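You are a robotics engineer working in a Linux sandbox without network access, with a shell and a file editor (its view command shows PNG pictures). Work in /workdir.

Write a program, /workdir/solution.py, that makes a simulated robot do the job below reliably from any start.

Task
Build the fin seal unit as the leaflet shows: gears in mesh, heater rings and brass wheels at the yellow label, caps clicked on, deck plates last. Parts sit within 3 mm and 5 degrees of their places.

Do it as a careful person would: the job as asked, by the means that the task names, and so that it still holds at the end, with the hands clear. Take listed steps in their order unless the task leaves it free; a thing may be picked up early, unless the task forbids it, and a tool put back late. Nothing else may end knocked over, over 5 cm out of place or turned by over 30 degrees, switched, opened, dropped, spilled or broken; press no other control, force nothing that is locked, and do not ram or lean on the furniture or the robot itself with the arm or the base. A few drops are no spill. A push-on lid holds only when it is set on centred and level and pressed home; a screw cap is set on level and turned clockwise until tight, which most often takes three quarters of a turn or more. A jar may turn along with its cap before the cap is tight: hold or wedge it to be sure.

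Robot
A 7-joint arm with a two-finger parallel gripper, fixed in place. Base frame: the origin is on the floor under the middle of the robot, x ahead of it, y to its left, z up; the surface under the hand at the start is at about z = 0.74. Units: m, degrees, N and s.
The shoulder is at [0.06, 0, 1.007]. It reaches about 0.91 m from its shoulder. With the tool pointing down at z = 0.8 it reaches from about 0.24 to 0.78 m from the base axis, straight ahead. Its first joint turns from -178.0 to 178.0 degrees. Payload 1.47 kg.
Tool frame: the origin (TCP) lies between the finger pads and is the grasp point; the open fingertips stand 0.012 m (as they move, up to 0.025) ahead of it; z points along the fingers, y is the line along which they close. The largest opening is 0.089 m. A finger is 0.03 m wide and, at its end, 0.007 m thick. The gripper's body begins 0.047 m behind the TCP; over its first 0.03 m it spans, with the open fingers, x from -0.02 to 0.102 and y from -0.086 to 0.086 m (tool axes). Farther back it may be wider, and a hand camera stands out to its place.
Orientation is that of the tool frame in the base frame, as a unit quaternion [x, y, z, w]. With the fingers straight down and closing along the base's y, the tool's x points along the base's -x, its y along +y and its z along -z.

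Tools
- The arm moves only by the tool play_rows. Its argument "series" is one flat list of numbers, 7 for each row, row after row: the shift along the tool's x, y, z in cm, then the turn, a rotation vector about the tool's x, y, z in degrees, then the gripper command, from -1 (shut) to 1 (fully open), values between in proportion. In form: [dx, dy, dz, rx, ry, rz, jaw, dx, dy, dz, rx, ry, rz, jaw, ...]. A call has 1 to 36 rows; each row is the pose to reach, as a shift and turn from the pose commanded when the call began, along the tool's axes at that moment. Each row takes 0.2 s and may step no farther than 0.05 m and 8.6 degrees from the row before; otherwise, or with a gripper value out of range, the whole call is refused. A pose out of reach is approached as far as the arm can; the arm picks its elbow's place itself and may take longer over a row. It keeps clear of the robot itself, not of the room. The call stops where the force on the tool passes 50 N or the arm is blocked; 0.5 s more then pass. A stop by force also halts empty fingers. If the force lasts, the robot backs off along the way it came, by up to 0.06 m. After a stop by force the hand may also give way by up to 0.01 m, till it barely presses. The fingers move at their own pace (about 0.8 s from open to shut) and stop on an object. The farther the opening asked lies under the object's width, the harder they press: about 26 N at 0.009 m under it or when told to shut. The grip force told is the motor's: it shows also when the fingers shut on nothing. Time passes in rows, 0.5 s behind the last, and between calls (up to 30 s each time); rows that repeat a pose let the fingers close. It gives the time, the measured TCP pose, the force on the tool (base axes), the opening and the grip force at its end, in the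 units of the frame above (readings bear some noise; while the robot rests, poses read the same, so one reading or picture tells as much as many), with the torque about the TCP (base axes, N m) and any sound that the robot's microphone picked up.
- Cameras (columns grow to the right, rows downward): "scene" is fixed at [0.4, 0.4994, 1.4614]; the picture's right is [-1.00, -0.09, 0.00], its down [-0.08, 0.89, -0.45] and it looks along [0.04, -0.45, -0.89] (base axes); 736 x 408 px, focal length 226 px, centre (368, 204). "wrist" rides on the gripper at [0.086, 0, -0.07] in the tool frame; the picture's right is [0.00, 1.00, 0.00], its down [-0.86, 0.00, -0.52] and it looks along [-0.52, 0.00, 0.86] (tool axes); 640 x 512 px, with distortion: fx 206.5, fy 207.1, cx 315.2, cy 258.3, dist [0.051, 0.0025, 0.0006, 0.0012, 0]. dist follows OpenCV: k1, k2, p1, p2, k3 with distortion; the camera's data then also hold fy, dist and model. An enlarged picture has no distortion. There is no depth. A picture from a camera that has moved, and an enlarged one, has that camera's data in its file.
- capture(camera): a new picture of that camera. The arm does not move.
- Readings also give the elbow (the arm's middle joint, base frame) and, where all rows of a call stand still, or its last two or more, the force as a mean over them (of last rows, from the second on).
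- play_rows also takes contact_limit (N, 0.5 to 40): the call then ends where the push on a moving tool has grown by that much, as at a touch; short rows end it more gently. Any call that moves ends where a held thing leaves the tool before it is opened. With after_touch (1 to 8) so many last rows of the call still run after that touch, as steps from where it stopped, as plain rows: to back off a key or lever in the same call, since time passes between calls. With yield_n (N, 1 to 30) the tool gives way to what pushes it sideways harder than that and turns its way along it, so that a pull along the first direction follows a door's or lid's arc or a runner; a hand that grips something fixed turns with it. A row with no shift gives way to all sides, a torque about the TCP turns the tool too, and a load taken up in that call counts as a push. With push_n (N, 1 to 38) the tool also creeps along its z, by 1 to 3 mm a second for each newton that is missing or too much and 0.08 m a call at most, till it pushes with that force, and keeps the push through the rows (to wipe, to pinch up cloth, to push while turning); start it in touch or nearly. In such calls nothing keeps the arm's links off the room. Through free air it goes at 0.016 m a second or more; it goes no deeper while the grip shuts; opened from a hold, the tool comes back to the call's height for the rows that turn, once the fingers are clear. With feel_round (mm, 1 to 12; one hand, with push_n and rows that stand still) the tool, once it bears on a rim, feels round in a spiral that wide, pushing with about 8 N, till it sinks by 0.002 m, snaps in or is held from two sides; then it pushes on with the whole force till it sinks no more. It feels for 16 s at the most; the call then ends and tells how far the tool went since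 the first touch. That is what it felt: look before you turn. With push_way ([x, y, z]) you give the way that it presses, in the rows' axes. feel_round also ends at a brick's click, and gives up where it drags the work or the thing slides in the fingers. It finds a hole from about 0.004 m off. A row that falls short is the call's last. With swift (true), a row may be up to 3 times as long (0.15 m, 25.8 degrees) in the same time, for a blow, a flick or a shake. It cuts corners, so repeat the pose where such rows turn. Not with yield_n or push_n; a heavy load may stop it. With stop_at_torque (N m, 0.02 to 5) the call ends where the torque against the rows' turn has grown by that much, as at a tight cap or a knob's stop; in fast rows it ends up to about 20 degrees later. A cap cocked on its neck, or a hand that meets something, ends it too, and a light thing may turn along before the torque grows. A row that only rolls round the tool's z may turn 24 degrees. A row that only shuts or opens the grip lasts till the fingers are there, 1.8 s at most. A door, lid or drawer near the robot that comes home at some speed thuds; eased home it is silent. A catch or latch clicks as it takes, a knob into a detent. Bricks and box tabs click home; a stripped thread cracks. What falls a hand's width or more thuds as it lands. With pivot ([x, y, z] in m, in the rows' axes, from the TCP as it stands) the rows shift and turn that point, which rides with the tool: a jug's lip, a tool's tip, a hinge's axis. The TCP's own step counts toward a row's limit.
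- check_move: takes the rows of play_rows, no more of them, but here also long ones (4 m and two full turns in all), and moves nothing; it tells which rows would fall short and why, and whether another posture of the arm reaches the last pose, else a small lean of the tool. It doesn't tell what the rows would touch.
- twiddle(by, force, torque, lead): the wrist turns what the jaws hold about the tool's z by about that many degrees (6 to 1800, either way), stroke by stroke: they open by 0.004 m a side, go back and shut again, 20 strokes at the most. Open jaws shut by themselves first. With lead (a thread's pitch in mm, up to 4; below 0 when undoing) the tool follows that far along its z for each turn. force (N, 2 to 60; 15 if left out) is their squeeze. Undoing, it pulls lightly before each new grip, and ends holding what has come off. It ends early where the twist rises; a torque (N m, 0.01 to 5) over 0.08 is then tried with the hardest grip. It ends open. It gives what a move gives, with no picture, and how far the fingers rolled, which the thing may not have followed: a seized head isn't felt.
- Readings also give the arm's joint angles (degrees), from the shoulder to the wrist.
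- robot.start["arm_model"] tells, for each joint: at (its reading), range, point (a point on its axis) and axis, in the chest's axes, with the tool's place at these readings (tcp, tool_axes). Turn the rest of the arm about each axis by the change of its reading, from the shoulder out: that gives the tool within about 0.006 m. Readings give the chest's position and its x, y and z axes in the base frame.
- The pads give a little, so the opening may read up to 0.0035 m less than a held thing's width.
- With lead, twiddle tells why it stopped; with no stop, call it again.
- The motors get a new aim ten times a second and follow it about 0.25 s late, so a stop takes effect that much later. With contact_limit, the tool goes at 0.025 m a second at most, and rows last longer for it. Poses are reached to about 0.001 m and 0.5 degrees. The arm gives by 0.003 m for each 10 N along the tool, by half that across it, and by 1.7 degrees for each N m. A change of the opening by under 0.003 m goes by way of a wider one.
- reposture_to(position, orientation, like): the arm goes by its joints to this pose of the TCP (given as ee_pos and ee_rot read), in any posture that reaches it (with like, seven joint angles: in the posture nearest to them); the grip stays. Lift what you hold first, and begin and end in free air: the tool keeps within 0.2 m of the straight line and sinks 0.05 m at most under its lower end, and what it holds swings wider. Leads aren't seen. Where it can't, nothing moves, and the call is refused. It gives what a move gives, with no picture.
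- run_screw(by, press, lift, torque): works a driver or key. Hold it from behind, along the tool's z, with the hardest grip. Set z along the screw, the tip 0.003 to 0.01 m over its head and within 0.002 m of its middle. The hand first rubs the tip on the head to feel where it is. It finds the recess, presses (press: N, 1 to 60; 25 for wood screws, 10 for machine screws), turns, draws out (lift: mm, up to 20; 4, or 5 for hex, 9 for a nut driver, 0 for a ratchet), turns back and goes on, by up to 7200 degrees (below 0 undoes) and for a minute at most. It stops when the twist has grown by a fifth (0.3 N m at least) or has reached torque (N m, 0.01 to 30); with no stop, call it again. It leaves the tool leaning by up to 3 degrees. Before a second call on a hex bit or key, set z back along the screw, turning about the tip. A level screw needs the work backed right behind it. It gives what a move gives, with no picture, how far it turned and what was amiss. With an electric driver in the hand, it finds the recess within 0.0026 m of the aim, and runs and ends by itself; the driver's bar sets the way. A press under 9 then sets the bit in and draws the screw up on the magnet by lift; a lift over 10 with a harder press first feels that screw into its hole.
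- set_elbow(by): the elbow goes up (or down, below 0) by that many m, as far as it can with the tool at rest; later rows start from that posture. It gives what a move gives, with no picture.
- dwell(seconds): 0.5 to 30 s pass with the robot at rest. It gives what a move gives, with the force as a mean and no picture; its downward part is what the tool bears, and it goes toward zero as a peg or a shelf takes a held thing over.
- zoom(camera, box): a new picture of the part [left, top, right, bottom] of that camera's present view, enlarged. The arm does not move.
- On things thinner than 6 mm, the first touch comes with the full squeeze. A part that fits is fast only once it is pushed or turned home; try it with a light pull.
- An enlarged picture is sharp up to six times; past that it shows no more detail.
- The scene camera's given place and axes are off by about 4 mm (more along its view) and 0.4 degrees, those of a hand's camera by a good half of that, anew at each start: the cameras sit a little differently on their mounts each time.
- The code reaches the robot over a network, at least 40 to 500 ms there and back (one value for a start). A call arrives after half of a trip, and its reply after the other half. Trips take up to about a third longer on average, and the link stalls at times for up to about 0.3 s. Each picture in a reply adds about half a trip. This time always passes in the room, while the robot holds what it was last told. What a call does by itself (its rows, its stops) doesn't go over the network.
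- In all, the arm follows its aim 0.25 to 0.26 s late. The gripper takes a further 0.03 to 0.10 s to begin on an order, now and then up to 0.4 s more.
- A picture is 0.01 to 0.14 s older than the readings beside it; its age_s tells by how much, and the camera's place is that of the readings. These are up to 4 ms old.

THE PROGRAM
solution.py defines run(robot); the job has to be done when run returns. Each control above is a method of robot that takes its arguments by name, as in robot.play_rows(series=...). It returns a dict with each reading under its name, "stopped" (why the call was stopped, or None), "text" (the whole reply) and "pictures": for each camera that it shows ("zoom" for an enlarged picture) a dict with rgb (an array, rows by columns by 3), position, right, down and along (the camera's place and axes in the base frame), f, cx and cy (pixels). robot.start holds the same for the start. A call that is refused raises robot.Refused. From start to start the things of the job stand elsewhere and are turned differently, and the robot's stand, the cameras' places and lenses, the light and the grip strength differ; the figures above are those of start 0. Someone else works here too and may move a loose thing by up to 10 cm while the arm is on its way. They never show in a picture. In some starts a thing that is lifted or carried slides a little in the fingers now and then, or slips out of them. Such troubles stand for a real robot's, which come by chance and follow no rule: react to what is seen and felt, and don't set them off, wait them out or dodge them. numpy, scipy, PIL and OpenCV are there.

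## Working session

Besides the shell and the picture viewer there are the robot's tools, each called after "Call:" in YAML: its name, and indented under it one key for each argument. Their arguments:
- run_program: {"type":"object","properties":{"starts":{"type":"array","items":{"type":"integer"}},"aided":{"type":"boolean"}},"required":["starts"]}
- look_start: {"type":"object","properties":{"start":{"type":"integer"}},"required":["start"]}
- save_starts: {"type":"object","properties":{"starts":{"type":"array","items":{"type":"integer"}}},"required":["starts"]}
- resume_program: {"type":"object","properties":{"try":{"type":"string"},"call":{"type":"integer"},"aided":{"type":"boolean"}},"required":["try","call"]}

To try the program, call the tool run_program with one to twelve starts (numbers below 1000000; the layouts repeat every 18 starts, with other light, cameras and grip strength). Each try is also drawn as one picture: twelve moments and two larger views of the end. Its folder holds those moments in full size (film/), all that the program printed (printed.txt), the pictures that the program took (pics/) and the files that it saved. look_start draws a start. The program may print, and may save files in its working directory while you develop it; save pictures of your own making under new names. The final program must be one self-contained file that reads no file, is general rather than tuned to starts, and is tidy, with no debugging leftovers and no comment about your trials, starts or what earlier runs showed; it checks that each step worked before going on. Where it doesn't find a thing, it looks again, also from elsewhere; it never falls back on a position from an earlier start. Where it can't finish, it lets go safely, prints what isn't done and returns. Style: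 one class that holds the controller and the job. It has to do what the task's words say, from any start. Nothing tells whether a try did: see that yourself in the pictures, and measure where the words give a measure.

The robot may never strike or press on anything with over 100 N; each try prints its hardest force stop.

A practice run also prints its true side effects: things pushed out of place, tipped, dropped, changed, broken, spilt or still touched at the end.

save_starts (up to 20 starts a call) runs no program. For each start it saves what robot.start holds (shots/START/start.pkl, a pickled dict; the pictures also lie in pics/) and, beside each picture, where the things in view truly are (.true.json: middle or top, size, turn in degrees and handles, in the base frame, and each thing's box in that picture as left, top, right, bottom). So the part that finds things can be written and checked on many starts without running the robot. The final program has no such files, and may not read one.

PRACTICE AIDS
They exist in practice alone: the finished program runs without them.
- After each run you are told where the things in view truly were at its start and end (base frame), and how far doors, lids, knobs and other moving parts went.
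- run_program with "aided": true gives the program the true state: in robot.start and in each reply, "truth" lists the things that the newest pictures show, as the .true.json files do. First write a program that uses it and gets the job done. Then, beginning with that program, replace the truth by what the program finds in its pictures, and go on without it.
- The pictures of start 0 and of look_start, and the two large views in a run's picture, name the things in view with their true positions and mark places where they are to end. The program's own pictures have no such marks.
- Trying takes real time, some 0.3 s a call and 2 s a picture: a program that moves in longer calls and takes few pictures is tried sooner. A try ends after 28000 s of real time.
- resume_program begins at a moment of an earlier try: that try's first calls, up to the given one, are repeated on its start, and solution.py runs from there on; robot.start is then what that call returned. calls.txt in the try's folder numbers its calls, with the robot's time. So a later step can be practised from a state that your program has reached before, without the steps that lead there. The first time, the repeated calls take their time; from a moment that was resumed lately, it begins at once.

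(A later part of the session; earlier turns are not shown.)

```bash
cd /workdir; ls; wc -l dev/src.py; sed -n 1,420p dev/src.py
```

```text
dev
pics
runs
shots
solution.py
start0
1218 dev/src.py
"""Builds the fin seal unit: gears, idler, rings and spacers, wheels, caps and deck plates."""
import itertools
import sys  #D
from collections import namedtuple

import cv2
import numpy as np
from scipy.spatial.transform import Rotation

MM = 1e-3
UP = np.array([0.0, 0.0, 1.0])

# A frame is a place and an orientation. A part's frame lies in the middle of its underside.
Frame = namedtuple("Frame", "pos rot")
Held = namedtuple("Held", "name frame")

# grip: width between the fingers; floor: height of the part's surface under the fingertips;
# band: radii of the face whose colour tells the kind; rims: radii of the edges on its top.
Kind = namedtuple("Kind", "radius height grip floor band rims teeth root", defaults=(0, 0.0))
KINDS = {
    "steel gear": Kind(0.0271, 0.019, 0.022, 0.0073, (0.008, 0.021), (0.0105, 0.0068), 20, 0.02165),
    "idler": Kind(0.0221, 0.019, 0.022, 0.0073, (0.009, 0.016), (0.0105, 0.0068), 16, 0.01675),
    "heater ring": Kind(0.0175, 0.014, 0.035, 0.0, (0.008, 0.0165), (0.0172, 0.0066)),
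    "spacer": Kind(0.011, 0.014, 0.022, 0.0, (0.0073, 0.0102), (0.01045, 0.0068)),
    "brass wheel": Kind(0.0245, 0.013, 0.049, 0.0, (0.009, 0.023), (0.0238, 0.0068)),
    "green wheel": Kind(0.0245, 0.013, 0.049, 0.0, (0.0195, 0.0235), (0.024, 0.01835, 0.0068)),
    "cap": Kind(0.011, 0.0135, 0.022, 0.0, (0.0, 0.0095), (0.0105,)),
    "deck plate": Kind(0.12, 0.0203, 0.012, 0.0054, (), ()),
}

# The base's x runs along its length, toward the yellow label's end; the labels lie at -y.
BASE_HALF = (0.125, 0.068)
BASE_TOP, STUB_TOP, SHAFT_TOP, POST_TOP, PIN_TOP = 0.017, 0.040, 0.072, 0.080, 0.0866
POST_X, POST_Y = (0.0984, 0.1096), (0.0136, 0.0494)
PIN = (0.104, 0.022)
LABELS, LABEL_Y = ((-0.0801, -0.0099), (0.012, 0.078)), (-0.0658, -0.0544)
HOT = ((0.045, -0.025), (0.045, 0.025))
COLD = ((-0.045, -0.025), (-0.045, 0.025))
STUB = (0.0, 0.025)

# A deck plate's x runs along its length; the rail lies at +y.
PLATE_HALF = (0.118, 0.025)
RAIL_Y, HOLE_Y, HOLE_RADIUS = (0.013, 0.0247), -0.00606, 0.00386

# The places in the leaflet's order: kind, place on the base, turn in degrees.
Slot = namedtuple("Slot", "name xy z turn")
SLOTS = (
    [Slot("steel gear", xy, BASE_TOP, 9 * (xy[1] > 0)) for xy in HOT + COLD]
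    + [Slot("idler", STUB, BASE_TOP, 0)]
    + [Slot("heater ring", xy, 0.036, 0) for xy in HOT]
    + [Slot("spacer", xy, 0.036, 0) for xy in COLD]
    + [Slot("brass wheel", xy, 0.050, 0) for xy in HOT]
    + [Slot("green wheel", xy, 0.050, 0) for xy in COLD]
    + [Slot("cap", xy, 0.063, 0) for xy in HOT + COLD]
    + [Slot("deck plate", (0.0, side * (PIN[1] - HOLE_Y)), POST_TOP, 90 - 90 * side) for side in (1, -1)]
)

FULL_OPENING = 0.0889
WRIST_BACK, WRIST_SIDE, ARM_LENGTH = 0.247, 0.076, 0.638
WRIST_TURN = 165
TRAVEL_HEIGHT = 0.14
MAP_STEP, MAP_SIZE = 0.004, 520
SWEEPS = ((1, 0.57), (-1, 0.6), (1, 0.46), (-1, 0.5))
ATTEMPTS = 4


class Trouble(Exception):
    """A step did not work; it may be tried again."""


class FinSealBuilder:
    """The arm's controller, the camera's work and the job itself."""

    def __init__(self, robot):
        self.robot = robot
        self.state = start = robot.start
        self.aim = self.measured()
        self.opening = FULL_OPENING
        self.shoulder = np.add(start["chest position"], start["arm_model"]["point"][1])
        self.lens = start["pictures"]["wrist"]
        self.eye = np.array([0.086, 0.0, -0.0706])
        self.eye_axes = np.array([[0, 1, 0], [-0.8557, 0, -0.5175], [-0.5175, 0, 0.8557]])
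        self.mount = np.zeros(6)
        self.tone = np.array([0.11, 0.2])
        self.table = 0.74
        self.map_corner = self.shoulder[:2] - MAP_STEP * MAP_SIZE / 2
        self.bare = np.zeros((MAP_SIZE, MAP_SIZE), bool)
        self.leaflet = np.zeros((0, 3))
        self.base = None
        self.loose = []
        self.done = []
        self.held = None
        self.clicked = False
        self.focus = self.aim.pos
        self.failures = []
        self.sweeps = itertools.cycle(SWEEPS)
        self.shots = 0  #D
        self.log = open("log.txt", "w")  #D

    def note(self, *words):  #D
        with np.printoptions(precision=2, suppress=True, linewidth=200):  #D
            print(f"[{self.state['time_s']:.0f}s p{self.shots}]", *[round(w, 3) if isinstance(w, float) else w for w in words], file=self.log, flush=True)  #D

    def keep(self, tag, picture, **more):  #D
        import pickle  #D
        pickle.dump(dict(picture=picture, mount=self.mount, table=self.table, base=self.base and tuple(self.base), tool=tuple(self.measured()), width=self.state["width"], **more), open(f"v{self.shots:03d}_{tag}.pkl", "wb"))  #D

    # ---------------------------------------------------------------- geometry

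    @staticmethod
    def wrap(angle, period=360.0):
        return (angle + period / 2) % period - period / 2

    @staticmethod
    def ramp(x, zero, one):
        return np.clip((x - zero) / (one - zero), 0, 1).astype(np.float32)

    @staticmethod
    def spin(degrees):
        return Rotation.from_euler("z", degrees, degrees=True)

    @staticmethod
    def yaw(rot):
        """Where a frame's x points, read from its y, which stays level."""
        x, y, _ = rot.apply([0, 1, 0])
        return np.degrees(np.arctan2(y, x)) + (90 if rot.apply(UP)[2] < 0 else -90)

    @staticmethod
    def place(frame, points):
        return frame.rot.apply(points) + frame.pos

    @staticmethod
    def local(frame, points):
        return frame.rot.inv().apply(np.subtract(points, frame.pos))

    def chain(self, outer, inner):
        return Frame(self.place(outer, inner.pos), outer.rot * inner.rot)

    def invert(self, frame):
        return Frame(self.local(frame, np.zeros(3)), frame.rot.inv())

    @staticmethod
    def turned(frame, pivot, degrees):
        """The frame, turned about the pivot by a rotation vector."""
        turn = Rotation.from_rotvec(degrees, degrees=True)
        return Frame(pivot + turn.apply(frame.pos - pivot), turn * frame.rot)

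    @staticmethod
    def lifted(frame, by):
        return Frame(frame.pos + by * UP, frame.rot)

    def flat(self, xy, yaw=0.0):
        """The frame of a thing that lies on the table."""
        return Frame(np.array([xy[0], xy[1], self.table]), self.spin(yaw))

    def downward(self, heading, tilt=0.0):
        """Fingers down, the camera on the side of heading, the fingers leaning that way by tilt."""
        return self.spin(heading) * Rotation.from_euler("XY", [180, tilt], degrees=True)

    def polar(self, pos):
        x, y = np.subtract(pos[:2], self.shoulder[:2])
        return np.hypot(x, y), np.degrees(np.arctan2(y, x))

    def around(self, radius, bearing, z):
        return np.r_[self.shoulder[:2], z] + self.spin(bearing).apply([radius, 0, 0])

    @staticmethod
    def circle(x, y, z, radius, count=24):
        """Points of an edge, each with the edge's direction."""
        a = np.arange(count) * 2 * np.pi / count
        return np.c_[x + radius * np.cos(a), y + radius * np.sin(a), z + 0 * a, -np.sin(a), np.cos(a), 0 * a]

    @staticmethod
    def rectangle(xs, ys, z, spacing):
        (x0, x1), (y0, y1) = sorted(xs), sorted(ys)
        corners = np.array([[x0, y0, z], [x1, y0, z], [x1, y1, z], [x0, y1, z]])
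        sides = []
        for a, b in zip(corners, np.roll(corners, -1, 0)):
            length = np.linalg.norm(b - a)
            count = max(3, int(length / spacing))
            share = (np.arange(count)[:, None] + 0.7) / (count + 0.4)
            sides.append(np.hstack([a + share * (b - a), np.tile((b - a) / length, (count, 1))]))
        return np.vstack(sides)

    # ---------------------------------------------------------------- the hand's room

    @staticmethod
    def fingertip(opening):
        """How far the fingertips stand ahead of the TCP; they swing on 55 mm links."""
        return np.sqrt(0.055 ** 2 - (opening / 2 - 0.009) ** 2) - 0.03

    def hand_blocks(self, opening):
        """Boxes round the hand's +y half, from the fingertip up: two opposite corners each."""
        tip, half = self.fingertip(opening), opening / 2
        return np.array([
            [-0.015, half, tip - 0.012, 0.015, half + 0.008, tip],
            [-0.015, half, tip - 0.038, 0.015, half + 0.012, tip - 0.012],
            [-0.018, half, tip - 0.048, 0.018, half + 0.020, tip - 0.038],
            [-0.020, -0.045, -0.077, 0.020, half + 0.042, tip - 0.048],
            [-0.030, -0.045, -0.140, 0.105, 0.045, -0.047],
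            [-0.055, -0.055, -0.300, 0.055, 0.055, -0.085]])

    def hand_gaps(self, tool, opening, points):
        """Each point's distance from each box of the hand."""
        blocks, p = self.hand_blocks(opening), self.local(tool, points)
        p[:, 1] = np.abs(p[:, 1])
        out = np.maximum(blocks[:, :3] - p[:, None], p[:, None] - blocks[:, 3:])
        return np.linalg.norm(np.maximum(out, 0), axis=2) + np.minimum(out.max(2), 0)

    def clearances(self, tool, opening, obstacles):
        """Each box's least distance from the obstacles, less a margin that grows up the hand."""
        near = obstacles[np.linalg.norm(obstacles[:, :2] - tool.pos[:2], axis=1) < 0.25]
        margins = np.array([0, 0, 0.001, 0.003, 0.008, 0.008])
        return self.hand_gaps(tool, opening, near).min(0) - margins if len(near) else np.ones(6)

    def outline(self, name):
        """Points along the upper edges of a part."""
        kind = KINDS[name]
        if name == "deck plate":
            length = (-PLATE_HALF[0], PLATE_HALF[0])
            edges = [self.rectangle(length, (-PLATE_HALF[1], PLATE_HALF[1]), kind.floor, 6 * MM),
                     self.rectangle(length, RAIL_Y, kind.height, 6 * MM)]
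        else:
            edges = [self.circle(0, 0, kind.floor or kind.height, kind.radius, 32),
                     self.circle(0, 0, kind.height, kind.grip / 2, 12)]
        return np.vstack(edges)[:, :3]

    def obstacles(self, without=None):
        """Points on the leaflet, the unit and the loose parts."""
        unit = [self.rectangle(*[(-h, h) for h in BASE_HALF], BASE_TOP, 6 * MM),
                self.circle(*STUB, STUB_TOP, 6 * MM, 12)]
        unit += [self.circle(*xy, SHAFT_TOP, 6 * MM, 12) for xy in HOT + COLD]
        for sx, sy in itertools.product((-1, 1), repeat=2):
            unit += [self.rectangle(np.multiply(sx, POST_X), np.multiply(sy, POST_Y), POST_TOP, 4 * MM),
                     self.circle(sx * PIN[0], sy * PIN[1], PIN_TOP, 3 * MM, 6)]
        points = [self.leaflet, self.place(self.base, np.vstack(unit)[:, :3])]
        points += [self.place(self.seat(slot), self.outline(slot.name)) for slot in self.done
                   if not isinstance(without, Slot) or slot.xy != without.xy]
        points += [self.place(part["frame"], self.outline(part["name"]))
                   for part in self.loose if part is not without]
        return np.vstack(points)

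    def spare_reach(self, tool):
        """How much farther the arm could stretch at this pose."""
        axis = tool.rot.apply(UP)
        flange = tool.pos - WRIST_BACK * axis - self.shoulder
        side = flange - axis * (flange @ axis)
        return ARM_LENGTH - np.linalg.norm(flange - WRIST_SIDE * side / np.linalg.norm(side))

    def in_reach(self, tool):
        """The pose, drawn toward the robot as far as needed."""
        radius, bearing = self.polar(tool.pos)
        while self.spare_reach(tool) < 0 and radius > 0.3:
            radius -= 2 * MM
            tool = Frame(self.around(radius, bearing, tool.pos[2]), tool.rot)
        return tool

    def leaned(self, tool, pivot):
        """The pose, leaning outward about the pivot by the few degrees that bring it within reach."""
        axis = self.spin(self.polar(tool.pos)[1]).apply([0, -1, 0])
        for _ in range(10):
            if self.spare_reach(self.lifted(tool, 0.04)) < -4 * MM:
                tool = self.turned(tool, pivot, 0.5 * axis)
        return tool

    def wrist_turn(self, tool):
        return self.wrap(self.yaw(tool.rot) - self.polar(tool.pos)[1])

    # ---------------------------------------------------------------- motion

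    def measured(self):
        return Frame(np.array(self.state["ee_pos"], float), Rotation.from_quat(self.state["ee_rot"]))

    def play(self, waypoints, step=0.03, **options):
        """Goes straight from pose to pose; tells whether the last one was reached."""
        poses = []
        for a, b in zip([self.aim] + waypoints, waypoints):
            shift, turn = b.pos - a.pos, (b.rot * a.rot.inv()).as_rotvec(degrees=True)
            count = 1 + int(max(np.linalg.norm(shift) / step, np.linalg.norm(turn) / 8))
            poses += [Frame(a.pos + s * shift, Rotation.from_rotvec(s * turn, degrees=True) * a.rot)
                      for s in np.arange(1, count + 1) / count]
        for first in range(0, len(poses), 20):
            batch, series = poses[first:first + 20], []
            for pose in batch:
                turn = (self.aim.rot.inv() * pose.rot).as_rotvec(degrees=True)
                series += [*100 * self.local(self.aim, pose.pos), *turn, 2 * self.opening / FULL_OPENING - 1]
            self.state = self.robot.play_rows(series=[float(x) for x in series], **options)
            now, way = self.measured(), batch[-1].pos - self.aim.pos
            if not self.state["stopped"]:
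                self.aim = batch[-1]
            elif "contact_limit" in options and way.any():
                self.aim = Frame(self.aim.pos + way * ((now.pos - self.aim.pos) @ way) / (way @ way), self.aim.rot)
            else:
                self.aim = now
            if self.state["stopped"] or self.state.get("heard"):  #D
                self.note("   stopped:", str(self.state["stopped"])[:150], "heard", self.state.get("heard"), "F", self.state["wrist_force"], now.pos * 1000, self.state["joint angles"])  #D
            self.clicked |= "snap" in str(self.state.get("heard"))
            self.check_grip()
            if self.state["stopped"]:
                return False
        return True

    def check_grip(self):
        """Notices a part that has slipped out of the fingers."""
        if self.held and self.state["width"] < KINDS[self.held.name].grip - 5 * MM:
            name, self.held, self.focus = self.held.name, None, self.measured().pos
            self.note(self.state["text"])  #D
            raise Trouble(f"the {name} slipped out of the fingers")

    def rise(self, by, **options):
        return self.play([self.lifted(self.aim, by)], **options)

    def rise_clear(self):
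        """Goes straight up to the height from which the hand passes over everything."""
        lack = self.table + TRAVEL_HEIGHT - self.aim.pos[2]
        if lack > 5 * MM and not self.play([self.lifted(self.aim, max(lack - 0.04, lack / 2)), self.raised(self.aim)]):
            raise Trouble("the way up was cut short")

    def settle(self, goal, within=0.6 * MM, lever=0.06):
        """Brings the measured pose, and not only the commanded one, to the goal."""
        for _ in range(4):
            now = self.measured()
            shift, turn = goal.pos - now.pos, goal.rot * now.rot.inv()
            if max(np.linalg.norm(shift * [1, 1, 0.5]), lever * turn.magnitude()) < within:
                break
            if not self.play([Frame(self.aim.pos + shift, turn * self.aim.rot)], contact_limit=8):
                raise Trouble("the hand met something")

    def set_fingers(self, opening):
        self.opening = opening
        self.play([self.aim])

    def posture(self, goal):
        """Goes by the joints, to the posture with the elbow up."""
        like = [self.polar(goal.pos)[1], 0, 0, 100, 0, 80, -self.wrist_turn(goal)]
        self.state = self.robot.reposture_to(position=goal.pos.tolist(), orientation=goal.rot.as_quat().tolist(),
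                                             like=[float(a) for a in like])
        self.aim = self.measured() if self.state["stopped"] else goal
        self.note("   posture", self.state["stopped"], self.state["joint angles"])  #D
        self.check_grip()

    def arc(self, start, goal):
        """Poses from start to goal round the robot, within the wrist's range."""
        a, b = (np.r_[self.polar(f.pos), f.pos[2], self.wrist_turn(f),
                      np.degrees(np.arcsin(f.rot.apply([1, 0, 0])[2]))] for f in (start, goal))
        change = b - a
        length = np.linalg.norm([change[0], np.radians(change[1]) * max(a[0], b[0]), change[2]])
        count = 1 + int(max(length / 0.04, np.hypot(change[1] + change[3], change[4]) / 7.5))
        way = [a + change * i / count for i in range(1, count)]
        return [self.in_reach(Frame(self.around(r, bearing, z), self.downward(bearing + turn, tilt)))
                for r, bearing, z, turn, tilt in way] + [goal]

    def travel(self, goal):
        """Goes over everything on the table, and in front of the leaflet, to a pose as high."""
        self.rise_clear()
        path = self.arc(self.aim, goal)
        if min(self.clearances(pose, self.opening, self.leaflet).min() for pose in path) < 0.01:
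            near, far = (Frame(self.around(min(self.polar(f.pos)[0], 0.54), self.polar(f.pos)[1], f.pos[2]), f.rot)
                         for f in (self.aim, goal))
            path = self.arc(self.aim, near) + self.arc(near, far) + self.arc(far, goal)
        if not self.play(path, 0.048):
            raise Trouble("the way was cut short")
        now = self.measured()
        drift = Rotation.from_rotvec(0.3 * (now.rot * goal.rot.inv()).as_rotvec())
        self.aim = Frame(goal.pos + 0.3 * (now.pos - goal.pos), drift * goal.rot)

    # ---------------------------------------------------------------- pictures

    def look(self, points, lowest_row=400):
        """An enlarged picture from the hand's camera that takes in the points."""
        seen = (self.local(self.measured(), points) - self.eye) @ self.eye_axes.T
        xy = seen[:, :2] / np.maximum(seen[:, 2:], 0.3 * np.linalg.norm(seen, axis=1, keepdims=True))
        square = (xy ** 2).sum(1, keepdims=True)
        uv = (self.lens["f"] * xy * (1 + self.lens["dist"][0] * square) + [self.lens["cx"], self.lens["cy"]])
        uv = np.clip(uv, [90, 10], [540, lowest_row])
        middle, half = (uv.min(0) + uv.max(0)) / 2, max(44, *np.ptp(uv, axis=0) * [0.4, 0.5])
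        bottom = min(max(middle[1] + half, 2 * half), lowest_row)
        box = [middle[0] - 1.25 * half, max(bottom - 2 * half, 0), middle[0] + 1.25 * half, bottom]
        picture = self.robot.zoom(camera="wrist", box=[int(np.clip(x, 0, 640)) for x in box])["pictures"]["zoom"]
        self.shots += 1  #D
        self.keep(sys._getframe(1).f_code.co_name, picture, held=self.held and (self.held[0], tuple(self.held[1])), done=[SLOTS.index(slot) for slot in self.done])  #D
        return self.prepare(picture)

    def prepare(self, picture):
        u, _, vt = np.linalg.svd(np.array([picture["right"], picture["down"], picture["along"]], float))
        rgb = np.asarray(picture["rgb"], np.float32)
        log = cv2.GaussianBlur(np.log(rgb + 30), (0, 0), 0.9)
        gx, gy = (cv2.Sobel(log, cv2.CV_32F, dx, 1 - dx) / 8 for dx in (1, 0))
        plates = [self.seat(slot) for slot in self.done if slot.name == "deck plate"]
        if self.held and self.held.name == "deck plate":
            plates.append(self.chain(self.measured(), self.held.frame))
        return {"rgb": cv2.GaussianBlur(rgb, (0, 0), 0.7), "axes": u @ vt, "f": picture["f"],
                "position": np.array(picture["position"], float),
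                "centre": np.array([picture["cx"], picture["cy"]]) - 0.5,
                "slopes": np.dstack([(gx * gx).mean(2), (gx * gy).mean(2), (gy * gy).mean(2)]),
                "tool": self.measured(), "opening": self.state["width"], "held": self.held, "plates": plates}

    def camera(self, view, mount=None):
        """The view's 3 x 4 projection, with the camera's true seat on its mount."""
        mount = self.mount if mount is None else mount
        lens = np.array([[view["f"], 0, view["centre"][0]], [0, view["f"], view["centre"][1]], [0, 0, 1]])
        place = np.c_[view["axes"], -view["axes"] @ view["position"] - mount[3:]]
        return lens @ cv2.Rodrigues(mount[:3])[0] @ place

    def project(self, view, points, mount=None):
        matrix = self.camera(view, mount)
        seen = points @ matrix[:, :3].T + matrix[:, 3]
        return seen[..., :2] / np.maximum(seen[..., 2:], 1e-3)

    @staticmethod
    def sample(image, uv):
        flat = np.clip(uv, -99, 9999).astype(np.float32).reshape(-1, uv.shape[-2], 2)
        return cv2.remap(image, flat, None, cv2.INTER_LINEAR).reshape(uv.shape[:-1] + image.shape[2:])

    def past_hand(self, view):
        """A mask of the picture that leaves out the fingers and what they hold."""
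        shapes = [self.place(view["tool"], np.array(list(itertools.product(*block.reshape(2, 3).T))) * [1, side, 1])
                  for block in self.hand_blocks(view["opening"])[:4] for side in (-1, 1)]
        if view["held"]:
            shapes.append(self.span(view["held"].name, self.chain(view["tool"], view["held"].frame), 3 * MM))
```

```bash
cd /workdir; sed -n 420,830p dev/src.py
```

```text
            shapes.append(self.span(view["held"].name, self.chain(view["tool"], view["held"].frame), 3 * MM))
        mask = np.ones(view["rgb"].shape[:2], np.float32)
        for shape in shapes:
            cv2.fillConvexPoly(mask, cv2.convexHull(self.project(view, shape).astype(np.int32)), 0)
        return mask

    def top_view(self, view, corner, size, step, z):
        """The picture redrawn on the level plane at z, as maps of how much each cell looks like each thing."""
        plane = np.array([[step, 0, corner[0]], [0, step, corner[1]], [0, 0, z], [0, 0, 1]])
        matrix = self.camera(view) @ plane
        flags = cv2.INTER_LINEAR | cv2.WARP_INVERSE_MAP
        rgb = cv2.warpPerspective(view["rgb"], matrix, (size, size), flags=flags)
        seen = cv2.warpPerspective(self.past_hand(view), matrix, (size, size), flags=flags)
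        ahead = np.add.outer(matrix[2, 1] * np.arange(size), matrix[2, 0] * np.arange(size)) + matrix[2, 2]
        return self.colours(rgb, (seen > 0.99) & (ahead > 0), step)

    def colours(self, rgb, seen, step):
        """Sorts colours by how they differ from the table's, which takes out the light's cast."""
        log = np.log(rgb + 8)
        hue = np.dstack([log[..., 0] - log[..., 1], log[..., 1] - log[..., 2]])
        tone = self.tone
        for spread in (0.09, 0.04):
            off = np.abs(hue - tone)
            plain = seen & (off[..., 0] < spread) & (off[..., 1] < spread) & (rgb[..., 1] > 35)
            if plain.sum() > 0.05 * seen.sum():
                tone = np.median(hue[plain][::7], axis=0)
        red, yellow = hue[..., 0] - tone[0], hue[..., 1] - tone[1]
        usual = np.median(rgb[..., 1][plain][::7]) if plain.any() else 120.0
        plain, window = plain.astype(np.float32), (int(0.07 / step) | 1,) * 2
        light = (rgb[..., 1] * (cv2.blur(plain, window) + 0.02)
                 / (cv2.blur(plain * rgb[..., 1], window) + 0.02 * usual))
        ramp = self.ramp
        dull = ramp(abs(red + 0.04), 0.2, 0.14) * ramp(yellow, -0.45, -0.35) * ramp(yellow, 0.2, 0.1)
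        glare = ramp(light, 1.3, 1.5)
        grey = np.maximum(ramp(yellow, -0.04, -0.09), glare) * dull
        tan = ramp(abs(red), 0.08, 0.05) * ramp(abs(yellow), 0.09, 0.055)
        gold = ramp(yellow, 0.25, 0.5) * ramp(red, -0.25, -0.15)
        maps = {"seen": 1.0, "light": np.log(light + 0.05), "table": tan * (1 - glare),
                "base": ramp(red, 0.1, 0.25) * (1 - gold), "label": gold,
                "steel gear": grey * ramp(light, 1.0, 0.8),
                "idler": tan * ramp(light, 0.95, 1.15),
                "heater ring": grey * ramp(light, 0.8, 1.1),
                "spacer": grey,
                "brass wheel": np.maximum(gold, 0.9 * glare),
                "green wheel": ramp(red, -0.12, -0.3) * ramp(yellow, -0.25, -0.1),
                "cap": ramp(yellow, -0.4, -0.6),
                "deck plate": grey * ramp(light, 0.55, 0.8)}
        return {name: (m * seen).astype(np.float32) for name, m in maps.items()}

    # ---------------------------------------------------------------- finding things

    def round_parts(self, view, centre, half):
        """The round parts that lie on the table within half of the centre."""
        step, corner = 1.25 * MM, np.asarray(centre[:2]) - half
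        maps = self.top_view(view, corner, int(2 * half / step), step, self.table + 0.012)
        foot, above = view["position"][:2], view["position"][2] - self.table
        reach = np.hypot(*np.mgrid[-28:29, -28:29]) * step
        found = []
        for name, kind in KINDS.items():
            if not kind.band:
                continue
            face = (reach >= kind.band[0]) & (reach <= kind.band[1])
            rim = (reach >= kind.radius + MM) & (reach <= kind.radius + 6 * MM)
            match = cv2.filter2D(maps[name], -1, (face / face.sum() - rim / rim.sum()).astype(np.float32))
            peaks = (match == cv2.dilate(match, np.ones((9, 9), np.uint8))) & (match > 0.25)
            for cell in np.argwhere(peaks)[:, ::-1]:
                xy = corner + cell * step
                wall = (foot - xy) * (kind.floor or kind.height) / above
                score = self.likeness(maps, name, cell, step, wall)
                on_post = self.covers("base", self.base, xy + (foot - xy) * (POST_TOP - 0.012) / above)
                if score > (0.7 if on_post else 0.4):
                    xy = xy - (foot - xy) * (0.012 - 0.8 * (kind.floor or kind.height)) / above
                    found.append({"name": name, "frame": self.flat(xy), "score": score})
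        return found

    def likeness(self, maps, name, cell, step, wall):
        """How much the spot looks like that part, standing free; wall is where its side shows."""
        kind = KINDS[name]
        angles = np.arange(96) * 2 * np.pi / 96
        spokes = np.c_[np.cos(angles), np.sin(angles)]

        def ring(layer, inner, outer, shift=0.0):
            radii = np.linspace(inner, outer, 4)[:, None, None]
            return self.sample(maps[layer], cell + (radii * spokes + shift) / step).mean(0)

        beyond = kind.radius + 3.5 * MM, kind.radius + 7 * MM, np.outer(spokes @ wall > 0, wall)
        free = (ring("seen", *beyond) - ring("deck plate" if name == "idler" else name, *beyond)).mean()
        shape = 0.0 if name == "idler" else free ** 3
        if kind.teeth:
            wave = np.exp(1j * kind.teeth * angles)
            teeth = max(abs((ring(layer, kind.root + MM, kind.radius - MM, np.array(shift)) * wave).mean())
                        for shift in itertools.product((-1.5 * MM, 0, 1.5 * MM), repeat=2)
                        for layer in (name, "light"))
            shape = max(shape, free * self.ramp(teeth, 0.04, 0.1))
        return float(shape * ring(name, *kind.band).mean() * self.ramp(ring("table", *beyond).mean(), 0.15, 0.6))

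    def oblongs(self, layer, corner, half_size):
        """The places where a map shows a filled rectangle of that size, best first."""
        x, y = np.meshgrid(*[np.arange(-40, 41) * MAP_STEP] * 2)
        best, turns = np.zeros_like(layer), np.zeros_like(layer)
        for turn in np.arange(0, 180, 2.5):
            c, s = np.cos(np.radians(turn)), np.sin(np.radians(turn))
            out = np.maximum(abs(c * x + s * y) - half_size[0], abs(c * y - s * x) - half_size[1])
            inside = self.ramp(out, MAP_STEP / 2, -MAP_STEP / 2)
            rim = self.ramp(out, 3.5 * MAP_STEP, 2.5 * MAP_STEP) - inside
            match = cv2.filter2D(layer, -1, inside / inside.sum() - rim / rim.sum())
            turns[match > best] = turn
            best = np.maximum(best, match)
        peaks = (best == cv2.dilate(best, np.ones((15, 15), np.uint8))) & (best > 0.4)
        return sorted(({"frame": self.flat(corner + MAP_STEP * np.array([col, row]), turns[row, col]),
                        "score": float(best[row, col])} for row, col in np.argwhere(peaks)),
                      key=lambda thing: -thing["score"])

    def plates(self, metal, seen, corner):
        """The deck plates that lie on the table, in view from end to end."""
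        ends = np.array([[-PLATE_HALF[0] - 0.012, 0, 0], [PLATE_HALF[0] + 0.012, 0, 0]])
        return [dict(thing, name="deck plate") for thing in self.oblongs(metal, corner, PLATE_HALF)
                if thing["score"] > 0.62
                and self.sample(seen, (self.place(thing["frame"], ends)[:, :2] - corner) / MAP_STEP).min() > 0.9]

    def find_base(self, red, gold):
        """The red plate, turned so that the yellow label lies where it should."""
        for thing in self.oblongs(red, self.map_corner, BASE_HALF):
            spots = np.array([[x, y, 0] for x in np.linspace(*LABELS[1], 8) for y in np.linspace(-0.07, -0.05, 5)])
            frames = [Frame(thing["frame"].pos, self.spin(turn) * thing["frame"].rot) for turn in (0, 180)]
            label = [self.sample(gold, (self.place(f, spots)[:, :2] - self.map_corner) / MAP_STEP).mean()
                     for f in frames]
            self.note("base", thing["score"], thing["frame"].pos * 1000, np.array(label))  #D
            if max(label) > 0.05 + 2 * min(label):
                return frames[int(np.argmax(label))]
        return None

    def find_leaflet(self, paper):
        """Points on the leaflet's face, which leans back from the edge that it stands on."""
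        block = np.ones((5, 5), np.uint8)
        paper = cv2.morphologyEx(cv2.morphologyEx(paper.astype(np.uint8), cv2.MORPH_CLOSE, block), cv2.MORPH_OPEN, block)
        sides = []
        for contour in cv2.findContours(paper, cv2.RETR_EXTERNAL, cv2.CHAIN_APPROX_NONE)[0]:
            if cv2.contourArea(contour) * MAP_STEP ** 2 > 0.015:
                hull = self.map_corner + MAP_STEP * cv2.approxPolyDP(cv2.convexHull(contour), 3, True)[:, 0]
                sides += [(a, b) for a, b in zip(hull, np.roll(hull, -1, 0)) if self.polar((a + b) / 2)[0] > 0.5]
        if sides:
            a, b = max(sides, key=lambda side: self.wrap(self.polar(side[0])[1] - self.polar(side[1])[1]))
            back = self.spin(90).apply(np.r_[b - a, 0]) / np.linalg.norm(b - a)
            self.note("leaflet", a * 1000, b * 1000, back)  #D
            self.leaflet = np.array([np.r_[a + s * (b - a), self.table] + h * (UP + 0.55 * back)
                                     for s in np.linspace(0, 1, 30) for h in np.linspace(0, 0.27, 19)])

    def covers(self, name, frame, xy):
        """Whether the point lies on the base or the part."""
        x, y, _ = np.abs(self.local(frame, np.r_[xy[:2], self.table]))
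        half = {"base": BASE_HALF, "deck plate": PLATE_HALF}.get(name)
        if half:
            return x < half[0] + 5 * MM and y < half[1] + 5 * MM
        return np.hypot(x, y) < KINDS[name].radius + 7 * MM

    def remember(self, found):
        """Adds sightings to the list of loose parts; of two at one place, the larger and clearer stays."""
        kept = []
        for part in sorted(found, key=lambda p: -p["score"] - 10 * KINDS[p["name"]].radius) + self.loose:
            xy = part["frame"].pos
            if not (self.covers("base", self.base, xy) or self.polar(xy)[0] > 0.95
                    or any(self.covers(other["name"], other["frame"], xy) for other in kept)):
                kept.append(part)
        self.loose = kept

    def survey(self, with_base=False):
        """Sweeps the hand's camera over the table, each time along another way, and maps it."""
        views, (side, radius) = [], next(self.sweeps)

        def view_at(bearing):
            goal = Frame(self.around(radius, bearing, self.table + 0.34), self.downward(bearing + 90 * side))
            self.posture(goal)
            corners = [self.place(goal, [x, y, 0.34]) for x in (-0.3, 0.26) for y in (-0.45, 0.45)]
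            views.append(self.look(np.array(corners), 230 if self.held else 285))
            maps = self.top_view(views[-1], self.map_corner, MAP_SIZE, MAP_STEP, self.table + 0.008)
            views[-1]["maps"] = {name: maps[name] for name in
                                 ("seen", "base", "label", "table", "heater ring", "deck plate")}
            beyond = np.array([self.around(r, bearing + way * a, 0)[:2] for r in np.arange(0.35, 0.88, 0.03)
                               for a in (8, 12, 16)])
            return self.sample(maps["table"], (beyond - self.map_corner) / MAP_STEP).mean() > 0.12

        self.rise_clear()
        first = self.polar(self.aim.pos)[1]
        if self.aim.pos[2] < self.table + 0.2:
            self.travel(Frame(self.around(radius, first, self.table + 0.3), self.downward(first + 90 * side)))
        for way, bearing in ((1, first), (-1, first - 22)):
            while view_at(bearing) and abs(bearing) < 135:
                bearing += 22 * way
        self.digest(views, with_base)

    def digest(self, views, with_base):
        """Joins the views of a sweep into one map and finds the things on it."""
        cells = self.map_corner + MAP_STEP * np.dstack(np.meshgrid(np.arange(MAP_SIZE), np.arange(MAP_SIZE)))
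        nearest = np.argmin([np.linalg.norm(cells - view["position"][:2], axis=2) + 9 * (1 - view["maps"]["seen"])
                             for view in views], axis=0)
        ever = {name: np.max([view["maps"][name] for view in views], axis=0)
                for name in ("seen", "base", "label", "table", "heater ring")}
        self.bare = np.choose(nearest, [view["maps"]["table"] for view in views]) > 0.5
        if with_base:
            red = np.maximum(ever["base"], ever["label"]) * (1 - ever["table"])
            self.base = self.find_base(red, ever["label"]) or self.base
        if self.base is None:
            return
        metal = np.choose(nearest, [view["maps"]["deck plate"] for view in views])
        plates = self.plates(metal, ever["seen"], self.map_corner)
        paper = (ever["heater ring"] + ever["base"] > 0.5) & (ever["table"] < 0.5)
        for frame, half in [(self.base, BASE_HALF)] + [(plate["frame"], PLATE_HALF) for plate in plates]:
            inside = np.abs(self.local(frame, np.c_[cells.reshape(-1, 2), np.zeros(MAP_SIZE ** 2)])[:, :2])
            paper &= (inside > np.add(half, 0.012)).any(1).reshape(paper.shape)
        if not len(self.leaflet):
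            self.find_leaflet(paper)
        self.remember(plates + [part for view in views for part in self.round_parts(view, view["position"], 0.42)])
        self.note("map", [(p["name"][:5], round(p["score"], 2), *np.round(p["frame"].pos[:2] * 1000).astype(int).tolist()) for p in self.loose])  #D

    # ---------------------------------------------------------------- measuring by edges

    def edges(self, name, eye):
        """The edges of a thing that a camera at eye (in the thing's frame) can see."""
        if name == "base":
            edges = [self.rectangle((-0.12484, 0.12484), (-0.06773, 0.06773), 0.0151, 8 * MM)]
            edges += [self.rectangle(xs, LABEL_Y, 0.0178, 5 * MM) for xs in LABELS]
            for sx, sy in itertools.product((-1, 1), repeat=2):
                edges += [self.rectangle(np.multiply(sx, POST_X), np.multiply(sy, POST_Y), POST_TOP, 3 * MM),
                          self.circle(sx * HOT[1][0], sy * HOT[1][1], SHAFT_TOP, 4.06 * MM, 12)]
            return np.vstack(edges)
        kind = KINDS[name]
        if name == "deck plate":
            length = (-PLATE_HALF[0], PLATE_HALF[0])
            sheet = self.rectangle(length, (-PLATE_HALF[1], 0.0123), kind.floor, 3 * MM)
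            return np.vstack([sheet[sheet[:, 1] < 0.012], self.rectangle(length, RAIL_Y, kind.height, 3 * MM)]
                             + [self.circle(x, HOLE_Y, kind.floor, HOLE_RADIUS) for x in (-PIN[0], PIN[0])])
        edges = [self.circle(0, 0, kind.height, r, int(24 + 2000 * r)) for r in kind.rims]
        if kind.teeth:
            edges.append(self.teeth_edges(kind, eye))
        else:
            foot = self.circle(0, 0, 0.5 * MM, kind.radius, int(24 + 1000 * kind.radius))
            edges.append(foot[np.einsum("ij,ij->i", foot[:, :2], eye[:2] - foot[:, :2]) > 0.02 * kind.radius])
        return np.vstack(edges)

    def teeth_edges(self, kind, eye):
        """The upper and lower edges of a gear's teeth, where they stand against the background."""
        depths, widths = np.array([4.1, 2.1, 0.8, 0]) * MM, np.array([1.55, 1.5, 1.0, 0.6]) * MM
        tooth = [[kind.radius - d, side * w, 0, side, -slope, 0]
                 for d, w, slope in zip(depths, widths, (0, 0.2, 0.45)) for side in (-1, 1)]
        tooth = np.array(tooth + [[kind.radius, 0, 0, 0, -1, 0]], float)
        gap = self.spin(180 / kind.teeth)
        tooth = np.vstack([tooth, np.r_[gap.apply([kind.root, 0, 0]), gap.apply([0, -1, 0])]])
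        ring = np.vstack([np.hstack([turn.apply(tooth[:, :3]), turn.apply(tooth[:, 3:])])
                          for turn in (self.spin(360 * i / kind.teeth) for i in range(kind.teeth))])
        edges = np.vstack([ring, ring + [0, 0, kind.floor, 0, 0, 0]])
        outside = edges[:, :3] + 0.3 * MM * np.cross(UP, edges[:, 3:])
        heights = np.r_[np.linspace(0, kind.floor, 8), np.linspace(kind.floor, kind.height, 5)][:, None, None]
        rays = outside + (eye - outside) * (heights - outside[:, 2:]) / (eye[2] - outside[:, 2:])
        radius = np.hypot(rays[..., 0], rays[..., 1])
        aside = radius * np.abs(self.wrap(np.arctan2(rays[..., 1], rays[..., 0]), 2 * np.pi / kind.teeth))
        solid = (radius < kind.root) | (aside < np.interp(radius, kind.radius - depths, widths, right=-1))
        solid[8:] = radius[8:] < kind.grip / 2
        return edges[~solid.any(0)]

    def visible(self, view, name, frame):
        """The edges of a thing that lie in the picture and are not behind the fingers."""
        edges = self.edges(name, self.local(frame, view["position"]))
        points = self.place(frame, edges[:, :3])
        uv = self.project(view, points)
        shown = ((uv > 6) & (uv < np.subtract(view["rgb"].shape[1::-1], 6))).all(1)
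        eye = self.local(view["tool"], view["position"])
        way = self.local(view["tool"], points) - eye
        for x in (0.015, 0.0, -0.015):
            share = np.clip((x - eye[0]) / np.minimum(way[:, :1], -1e-6), 0.5, 1)
            crossing = self.place(view["tool"], eye + share * way)
            shown &= self.hand_gaps(view["tool"], view["opening"], crossing)[:, :3].min(1) > 0.8 * MM
        for plate in view["plates"] if name == "base" else []:
            eye, far = self.local(plate, view["position"]), self.local(plate, points)
            for z in (0, KINDS["deck plate"].height):
                crossing = eye + (far - eye) * (z - eye[2]) / (far[:, 2:] - eye[2])
                shown &= (np.abs(crossing[:, :2]) > np.add(PLATE_HALF, MM)).any(1)
        return edges[shown]

    def normals(self, view, frame, edges):
        """Where the edges lie in the picture, and the directions across them."""
        points = self.place(frame, edges[:, :3])
        uv = self.project(view, points)
        along = self.project(view, points + 1e-4 * frame.rot.apply(edges[:, 3:])) - uv
        return uv, along[:, ::-1] * [-1, 1] / np.linalg.norm(along, axis=1, keepdims=True)

    def strength(self, slopes, uv, normals):
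        """How sharply the picture changes across each direction."""
        weights = np.stack([normals[:, 0] ** 2, 2 * normals[:, 0] * normals[:, 1], normals[:, 1] ** 2], 1)
        return np.sqrt(np.maximum((self.sample(slopes, uv) * weights).sum(-1), 0))

    def scale(self, view, frame):
        """Pixels to a metre, at the thing."""
        return view["f"] / ((frame.pos - view["position"]) @ view["axes"][2])

    def best_match(self, view, name, frames, shifts):
        """Of the frames, each moved by each shift, the one whose edges fit the picture best."""
        blur = max(0.7, 0.35 * MM * self.scale(view, frames[0]))
        slopes = cv2.GaussianBlur(view["slopes"], (0, 0), blur)
        best = (-1, None)
        for frame in frames:
            edges = self.visible(view, name, frame)
            if len(edges) < 12:
                continue
            _, normals = self.normals(view, frame, edges)
            uv = self.project(view, self.place(frame, edges[:, :3]) + shifts[:, None])
            across = self.strength(slopes, uv, normals)
            along = self.strength(slopes, uv, normals[:, ::-1] * [-1, 1])
            scores = ((across - along) / (across + along + 0.02)).mean(1)
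            if scores.max() > best[0]:
                best = scores.max(), Frame(frame.pos + shifts[scores.argmax()], frame.rot)
        if best[1] is None:
            raise Trouble(f"the {name} is out of view")
        return best[1]

    def fit(self, views, name, frame, freedom, ranges, axes=None, calibrate=False):
        """Fits a thing's edges to the pictures; gives its frame and the share of edges that agree.

        freedom holds how far it may shift (m) along and turn (degrees) about the axes (its own, if none);
        ranges holds how far from each edge the picture is searched, round by round.
        """
        spread = np.r_[freedom[:3], np.radians(freedom[3:]), [0.006] * 3 * calibrate, [0.004] * 3 * calibrate]
        shown = [self.visible(view, name, frame) for view in views]
        if sum(map(len, shown)) < 12:
            return frame, 0.0
        mount, x, axes = self.mount, np.zeros(len(spread)), frame.rot if axes is None else axes

        def unpack(x):
            x = x * spread
            moved = Frame(frame.pos + axes.apply(x[:3]), Rotation.from_rotvec(axes.apply(x[3:6])) * frame.rot)
            return moved, mount + x[6:] if calibrate else mount

        def misses(x, matches):
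            moved, seat = unpack(x)
            return np.concatenate([((self.project(view, self.place(moved, edges[:, :3]), seat) - uv) * n).sum(1)
                                   for view, edges, (uv, n, _) in zip(views, shown, matches)])

        for reach in ranges:
            moved, self.mount = unpack(x)
            matches = [self.nearest_edges(view, moved, edges, reach) for view, edges in zip(views, shown)]
            clear = np.concatenate([match[2] for match in matches])
            noise = np.concatenate([np.full(len(edges), 0.3 + 0.12 * reach * self.scale(view, moved))
                                    for view, edges in zip(views, shown)])
            for _ in range(4):
                miss = misses(x, matches)
                slope = np.array([misses(x + 1e-3 * e, matches) - miss for e in np.eye(len(x))]).T / 1e-3
                weight = clear / (noise ** 2 + miss ** 2) / 4
                x -= np.linalg.solve(slope.T * weight @ slope + np.eye(len(x)), slope.T * weight @ miss + x)
        moved, self.mount = unpack(x)
        matches = [self.nearest_edges(view, moved, edges, max(0.7 * MM, ranges[-1]))
                   for view, edges in zip(views, shown)]
        agree = np.abs(misses(x, matches)) < np.maximum(2 * noise, 0.6 * MM * self.scale(views[0], moved))
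        return moved, float((agree & np.concatenate([match[2] for match in matches])).mean())

    def nearest_edges(self, view, frame, edges, reach):
        """For each point of a model's edges, the picture's edge beside it and whether there is one."""
        uv, normals = self.normals(view, frame, edges)
        span = max(2.0, reach * self.scale(view, frame))
        steps = np.arange(-span - 0.5, span + 0.75, 0.5)
        across = self.strength(view["slopes"], uv + steps[:, None, None] * normals, normals)
        peaks = (across[1:-1] >= across[2:]) & (across[1:-1] > across[:-2])
        rating = np.sqrt(across[1:-1]) * peaks * np.exp(-(steps[1:-1, None] / span) ** 2)
        at, each = rating.argmax(0) + 1, np.arange(len(uv))
        before, peak, after = (across[at + i, each] for i in (-1, 0, 1))
        offset = steps[at] + np.clip(0.25 * (before - after) / np.minimum(before - 2 * peak + after, -1e-9), -0.5, 0.5)
        found = uv + offset[:, None] * normals
        along = self.strength(view["slopes"], found, normals[:, ::-1] * [-1, 1])
        return found, normals, (rating.max(0) > 0) & (peak > 0.012) & (peak > 1.5 * along)

    @staticmethod
    def grid(reach, step):
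        span = np.arange(-reach, reach + step / 2, step)
        return np.array([[x, y, 0] for x in span for y in span])

    def measure(self, view, name, frame):
        """The exact frame of a level part that lies within a few millimetres of the given one."""
        kind = KINDS[name]
        if name == "deck plate":
            turns = np.add.outer([0, 180], np.arange(-2.5, 2.6, 0.5)).ravel()
            shifts = self.grid(8 * MM, 0.8 * MM)
        else:
            turns = np.arange(9) * 40 / kind.teeth if kind.teeth else [0]
            shifts = self.grid(5 * MM, 0.5 * MM)
        frame = self.best_match(view, name, [Frame(frame.pos, self.spin(t) * frame.rot) for t in turns], shifts)
        turn = 3.0 if len(turns) > 1 else 0.0
        return self.fit([view], name, frame, (2 * MM, 2 * MM, 0, 0, 0, turn), (1.0 * MM, 0.7 * MM, 0.5 * MM))

    def span(self, name, frame, margin):
        """Points round a thing, for a picture that takes it in."""
        if name == "base":
            points = np.array([[x * BASE_HALF[0], y * BASE_HALF[1], z] for x in (-1, 1) for y in (-1, 1)
                               for z in (0, POST_TOP)])
        else:
            points = self.outline(name)
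            points = np.vstack([points, points * [1, 1, 0]])
        outward = points * [1, 1, 0] / np.linalg.norm(points[:, :2], axis=1, keepdims=True)
        return self.place(frame, points + margin * outward)

    def overlook(self, point, heading, tilt, distance):
        """The pose from which the hand's camera sees the point well above the fingers."""
        rot = self.downward(heading, tilt)
        sight = self.eye_axes.T @ [0, -0.34, 0.94]
        return self.in_reach(Frame(point - rot.apply(self.eye + distance * sight), rot))

    def measure_base(self):
        """Views the base from all sides. The first time, that also gives the table and the camera's seat."""
        views, bearing, first = [], self.polar(self.base.pos)[1], not self.mount.any()
        for turn, tilt in ((140, 0), (70, 28), (0, 0), (-70, 28), (-140, 0)):
            self.travel(self.overlook(self.base.pos + 0.04 * UP, bearing + turn, tilt, 0.27))
            views.append(self.look(self.span("base", self.base, 0.015), 230 if self.held else 290))
        turned = [Frame(self.base.pos, self.spin(t) * self.base.rot) for t in np.arange(-3, 3.1, 0.5)]
```

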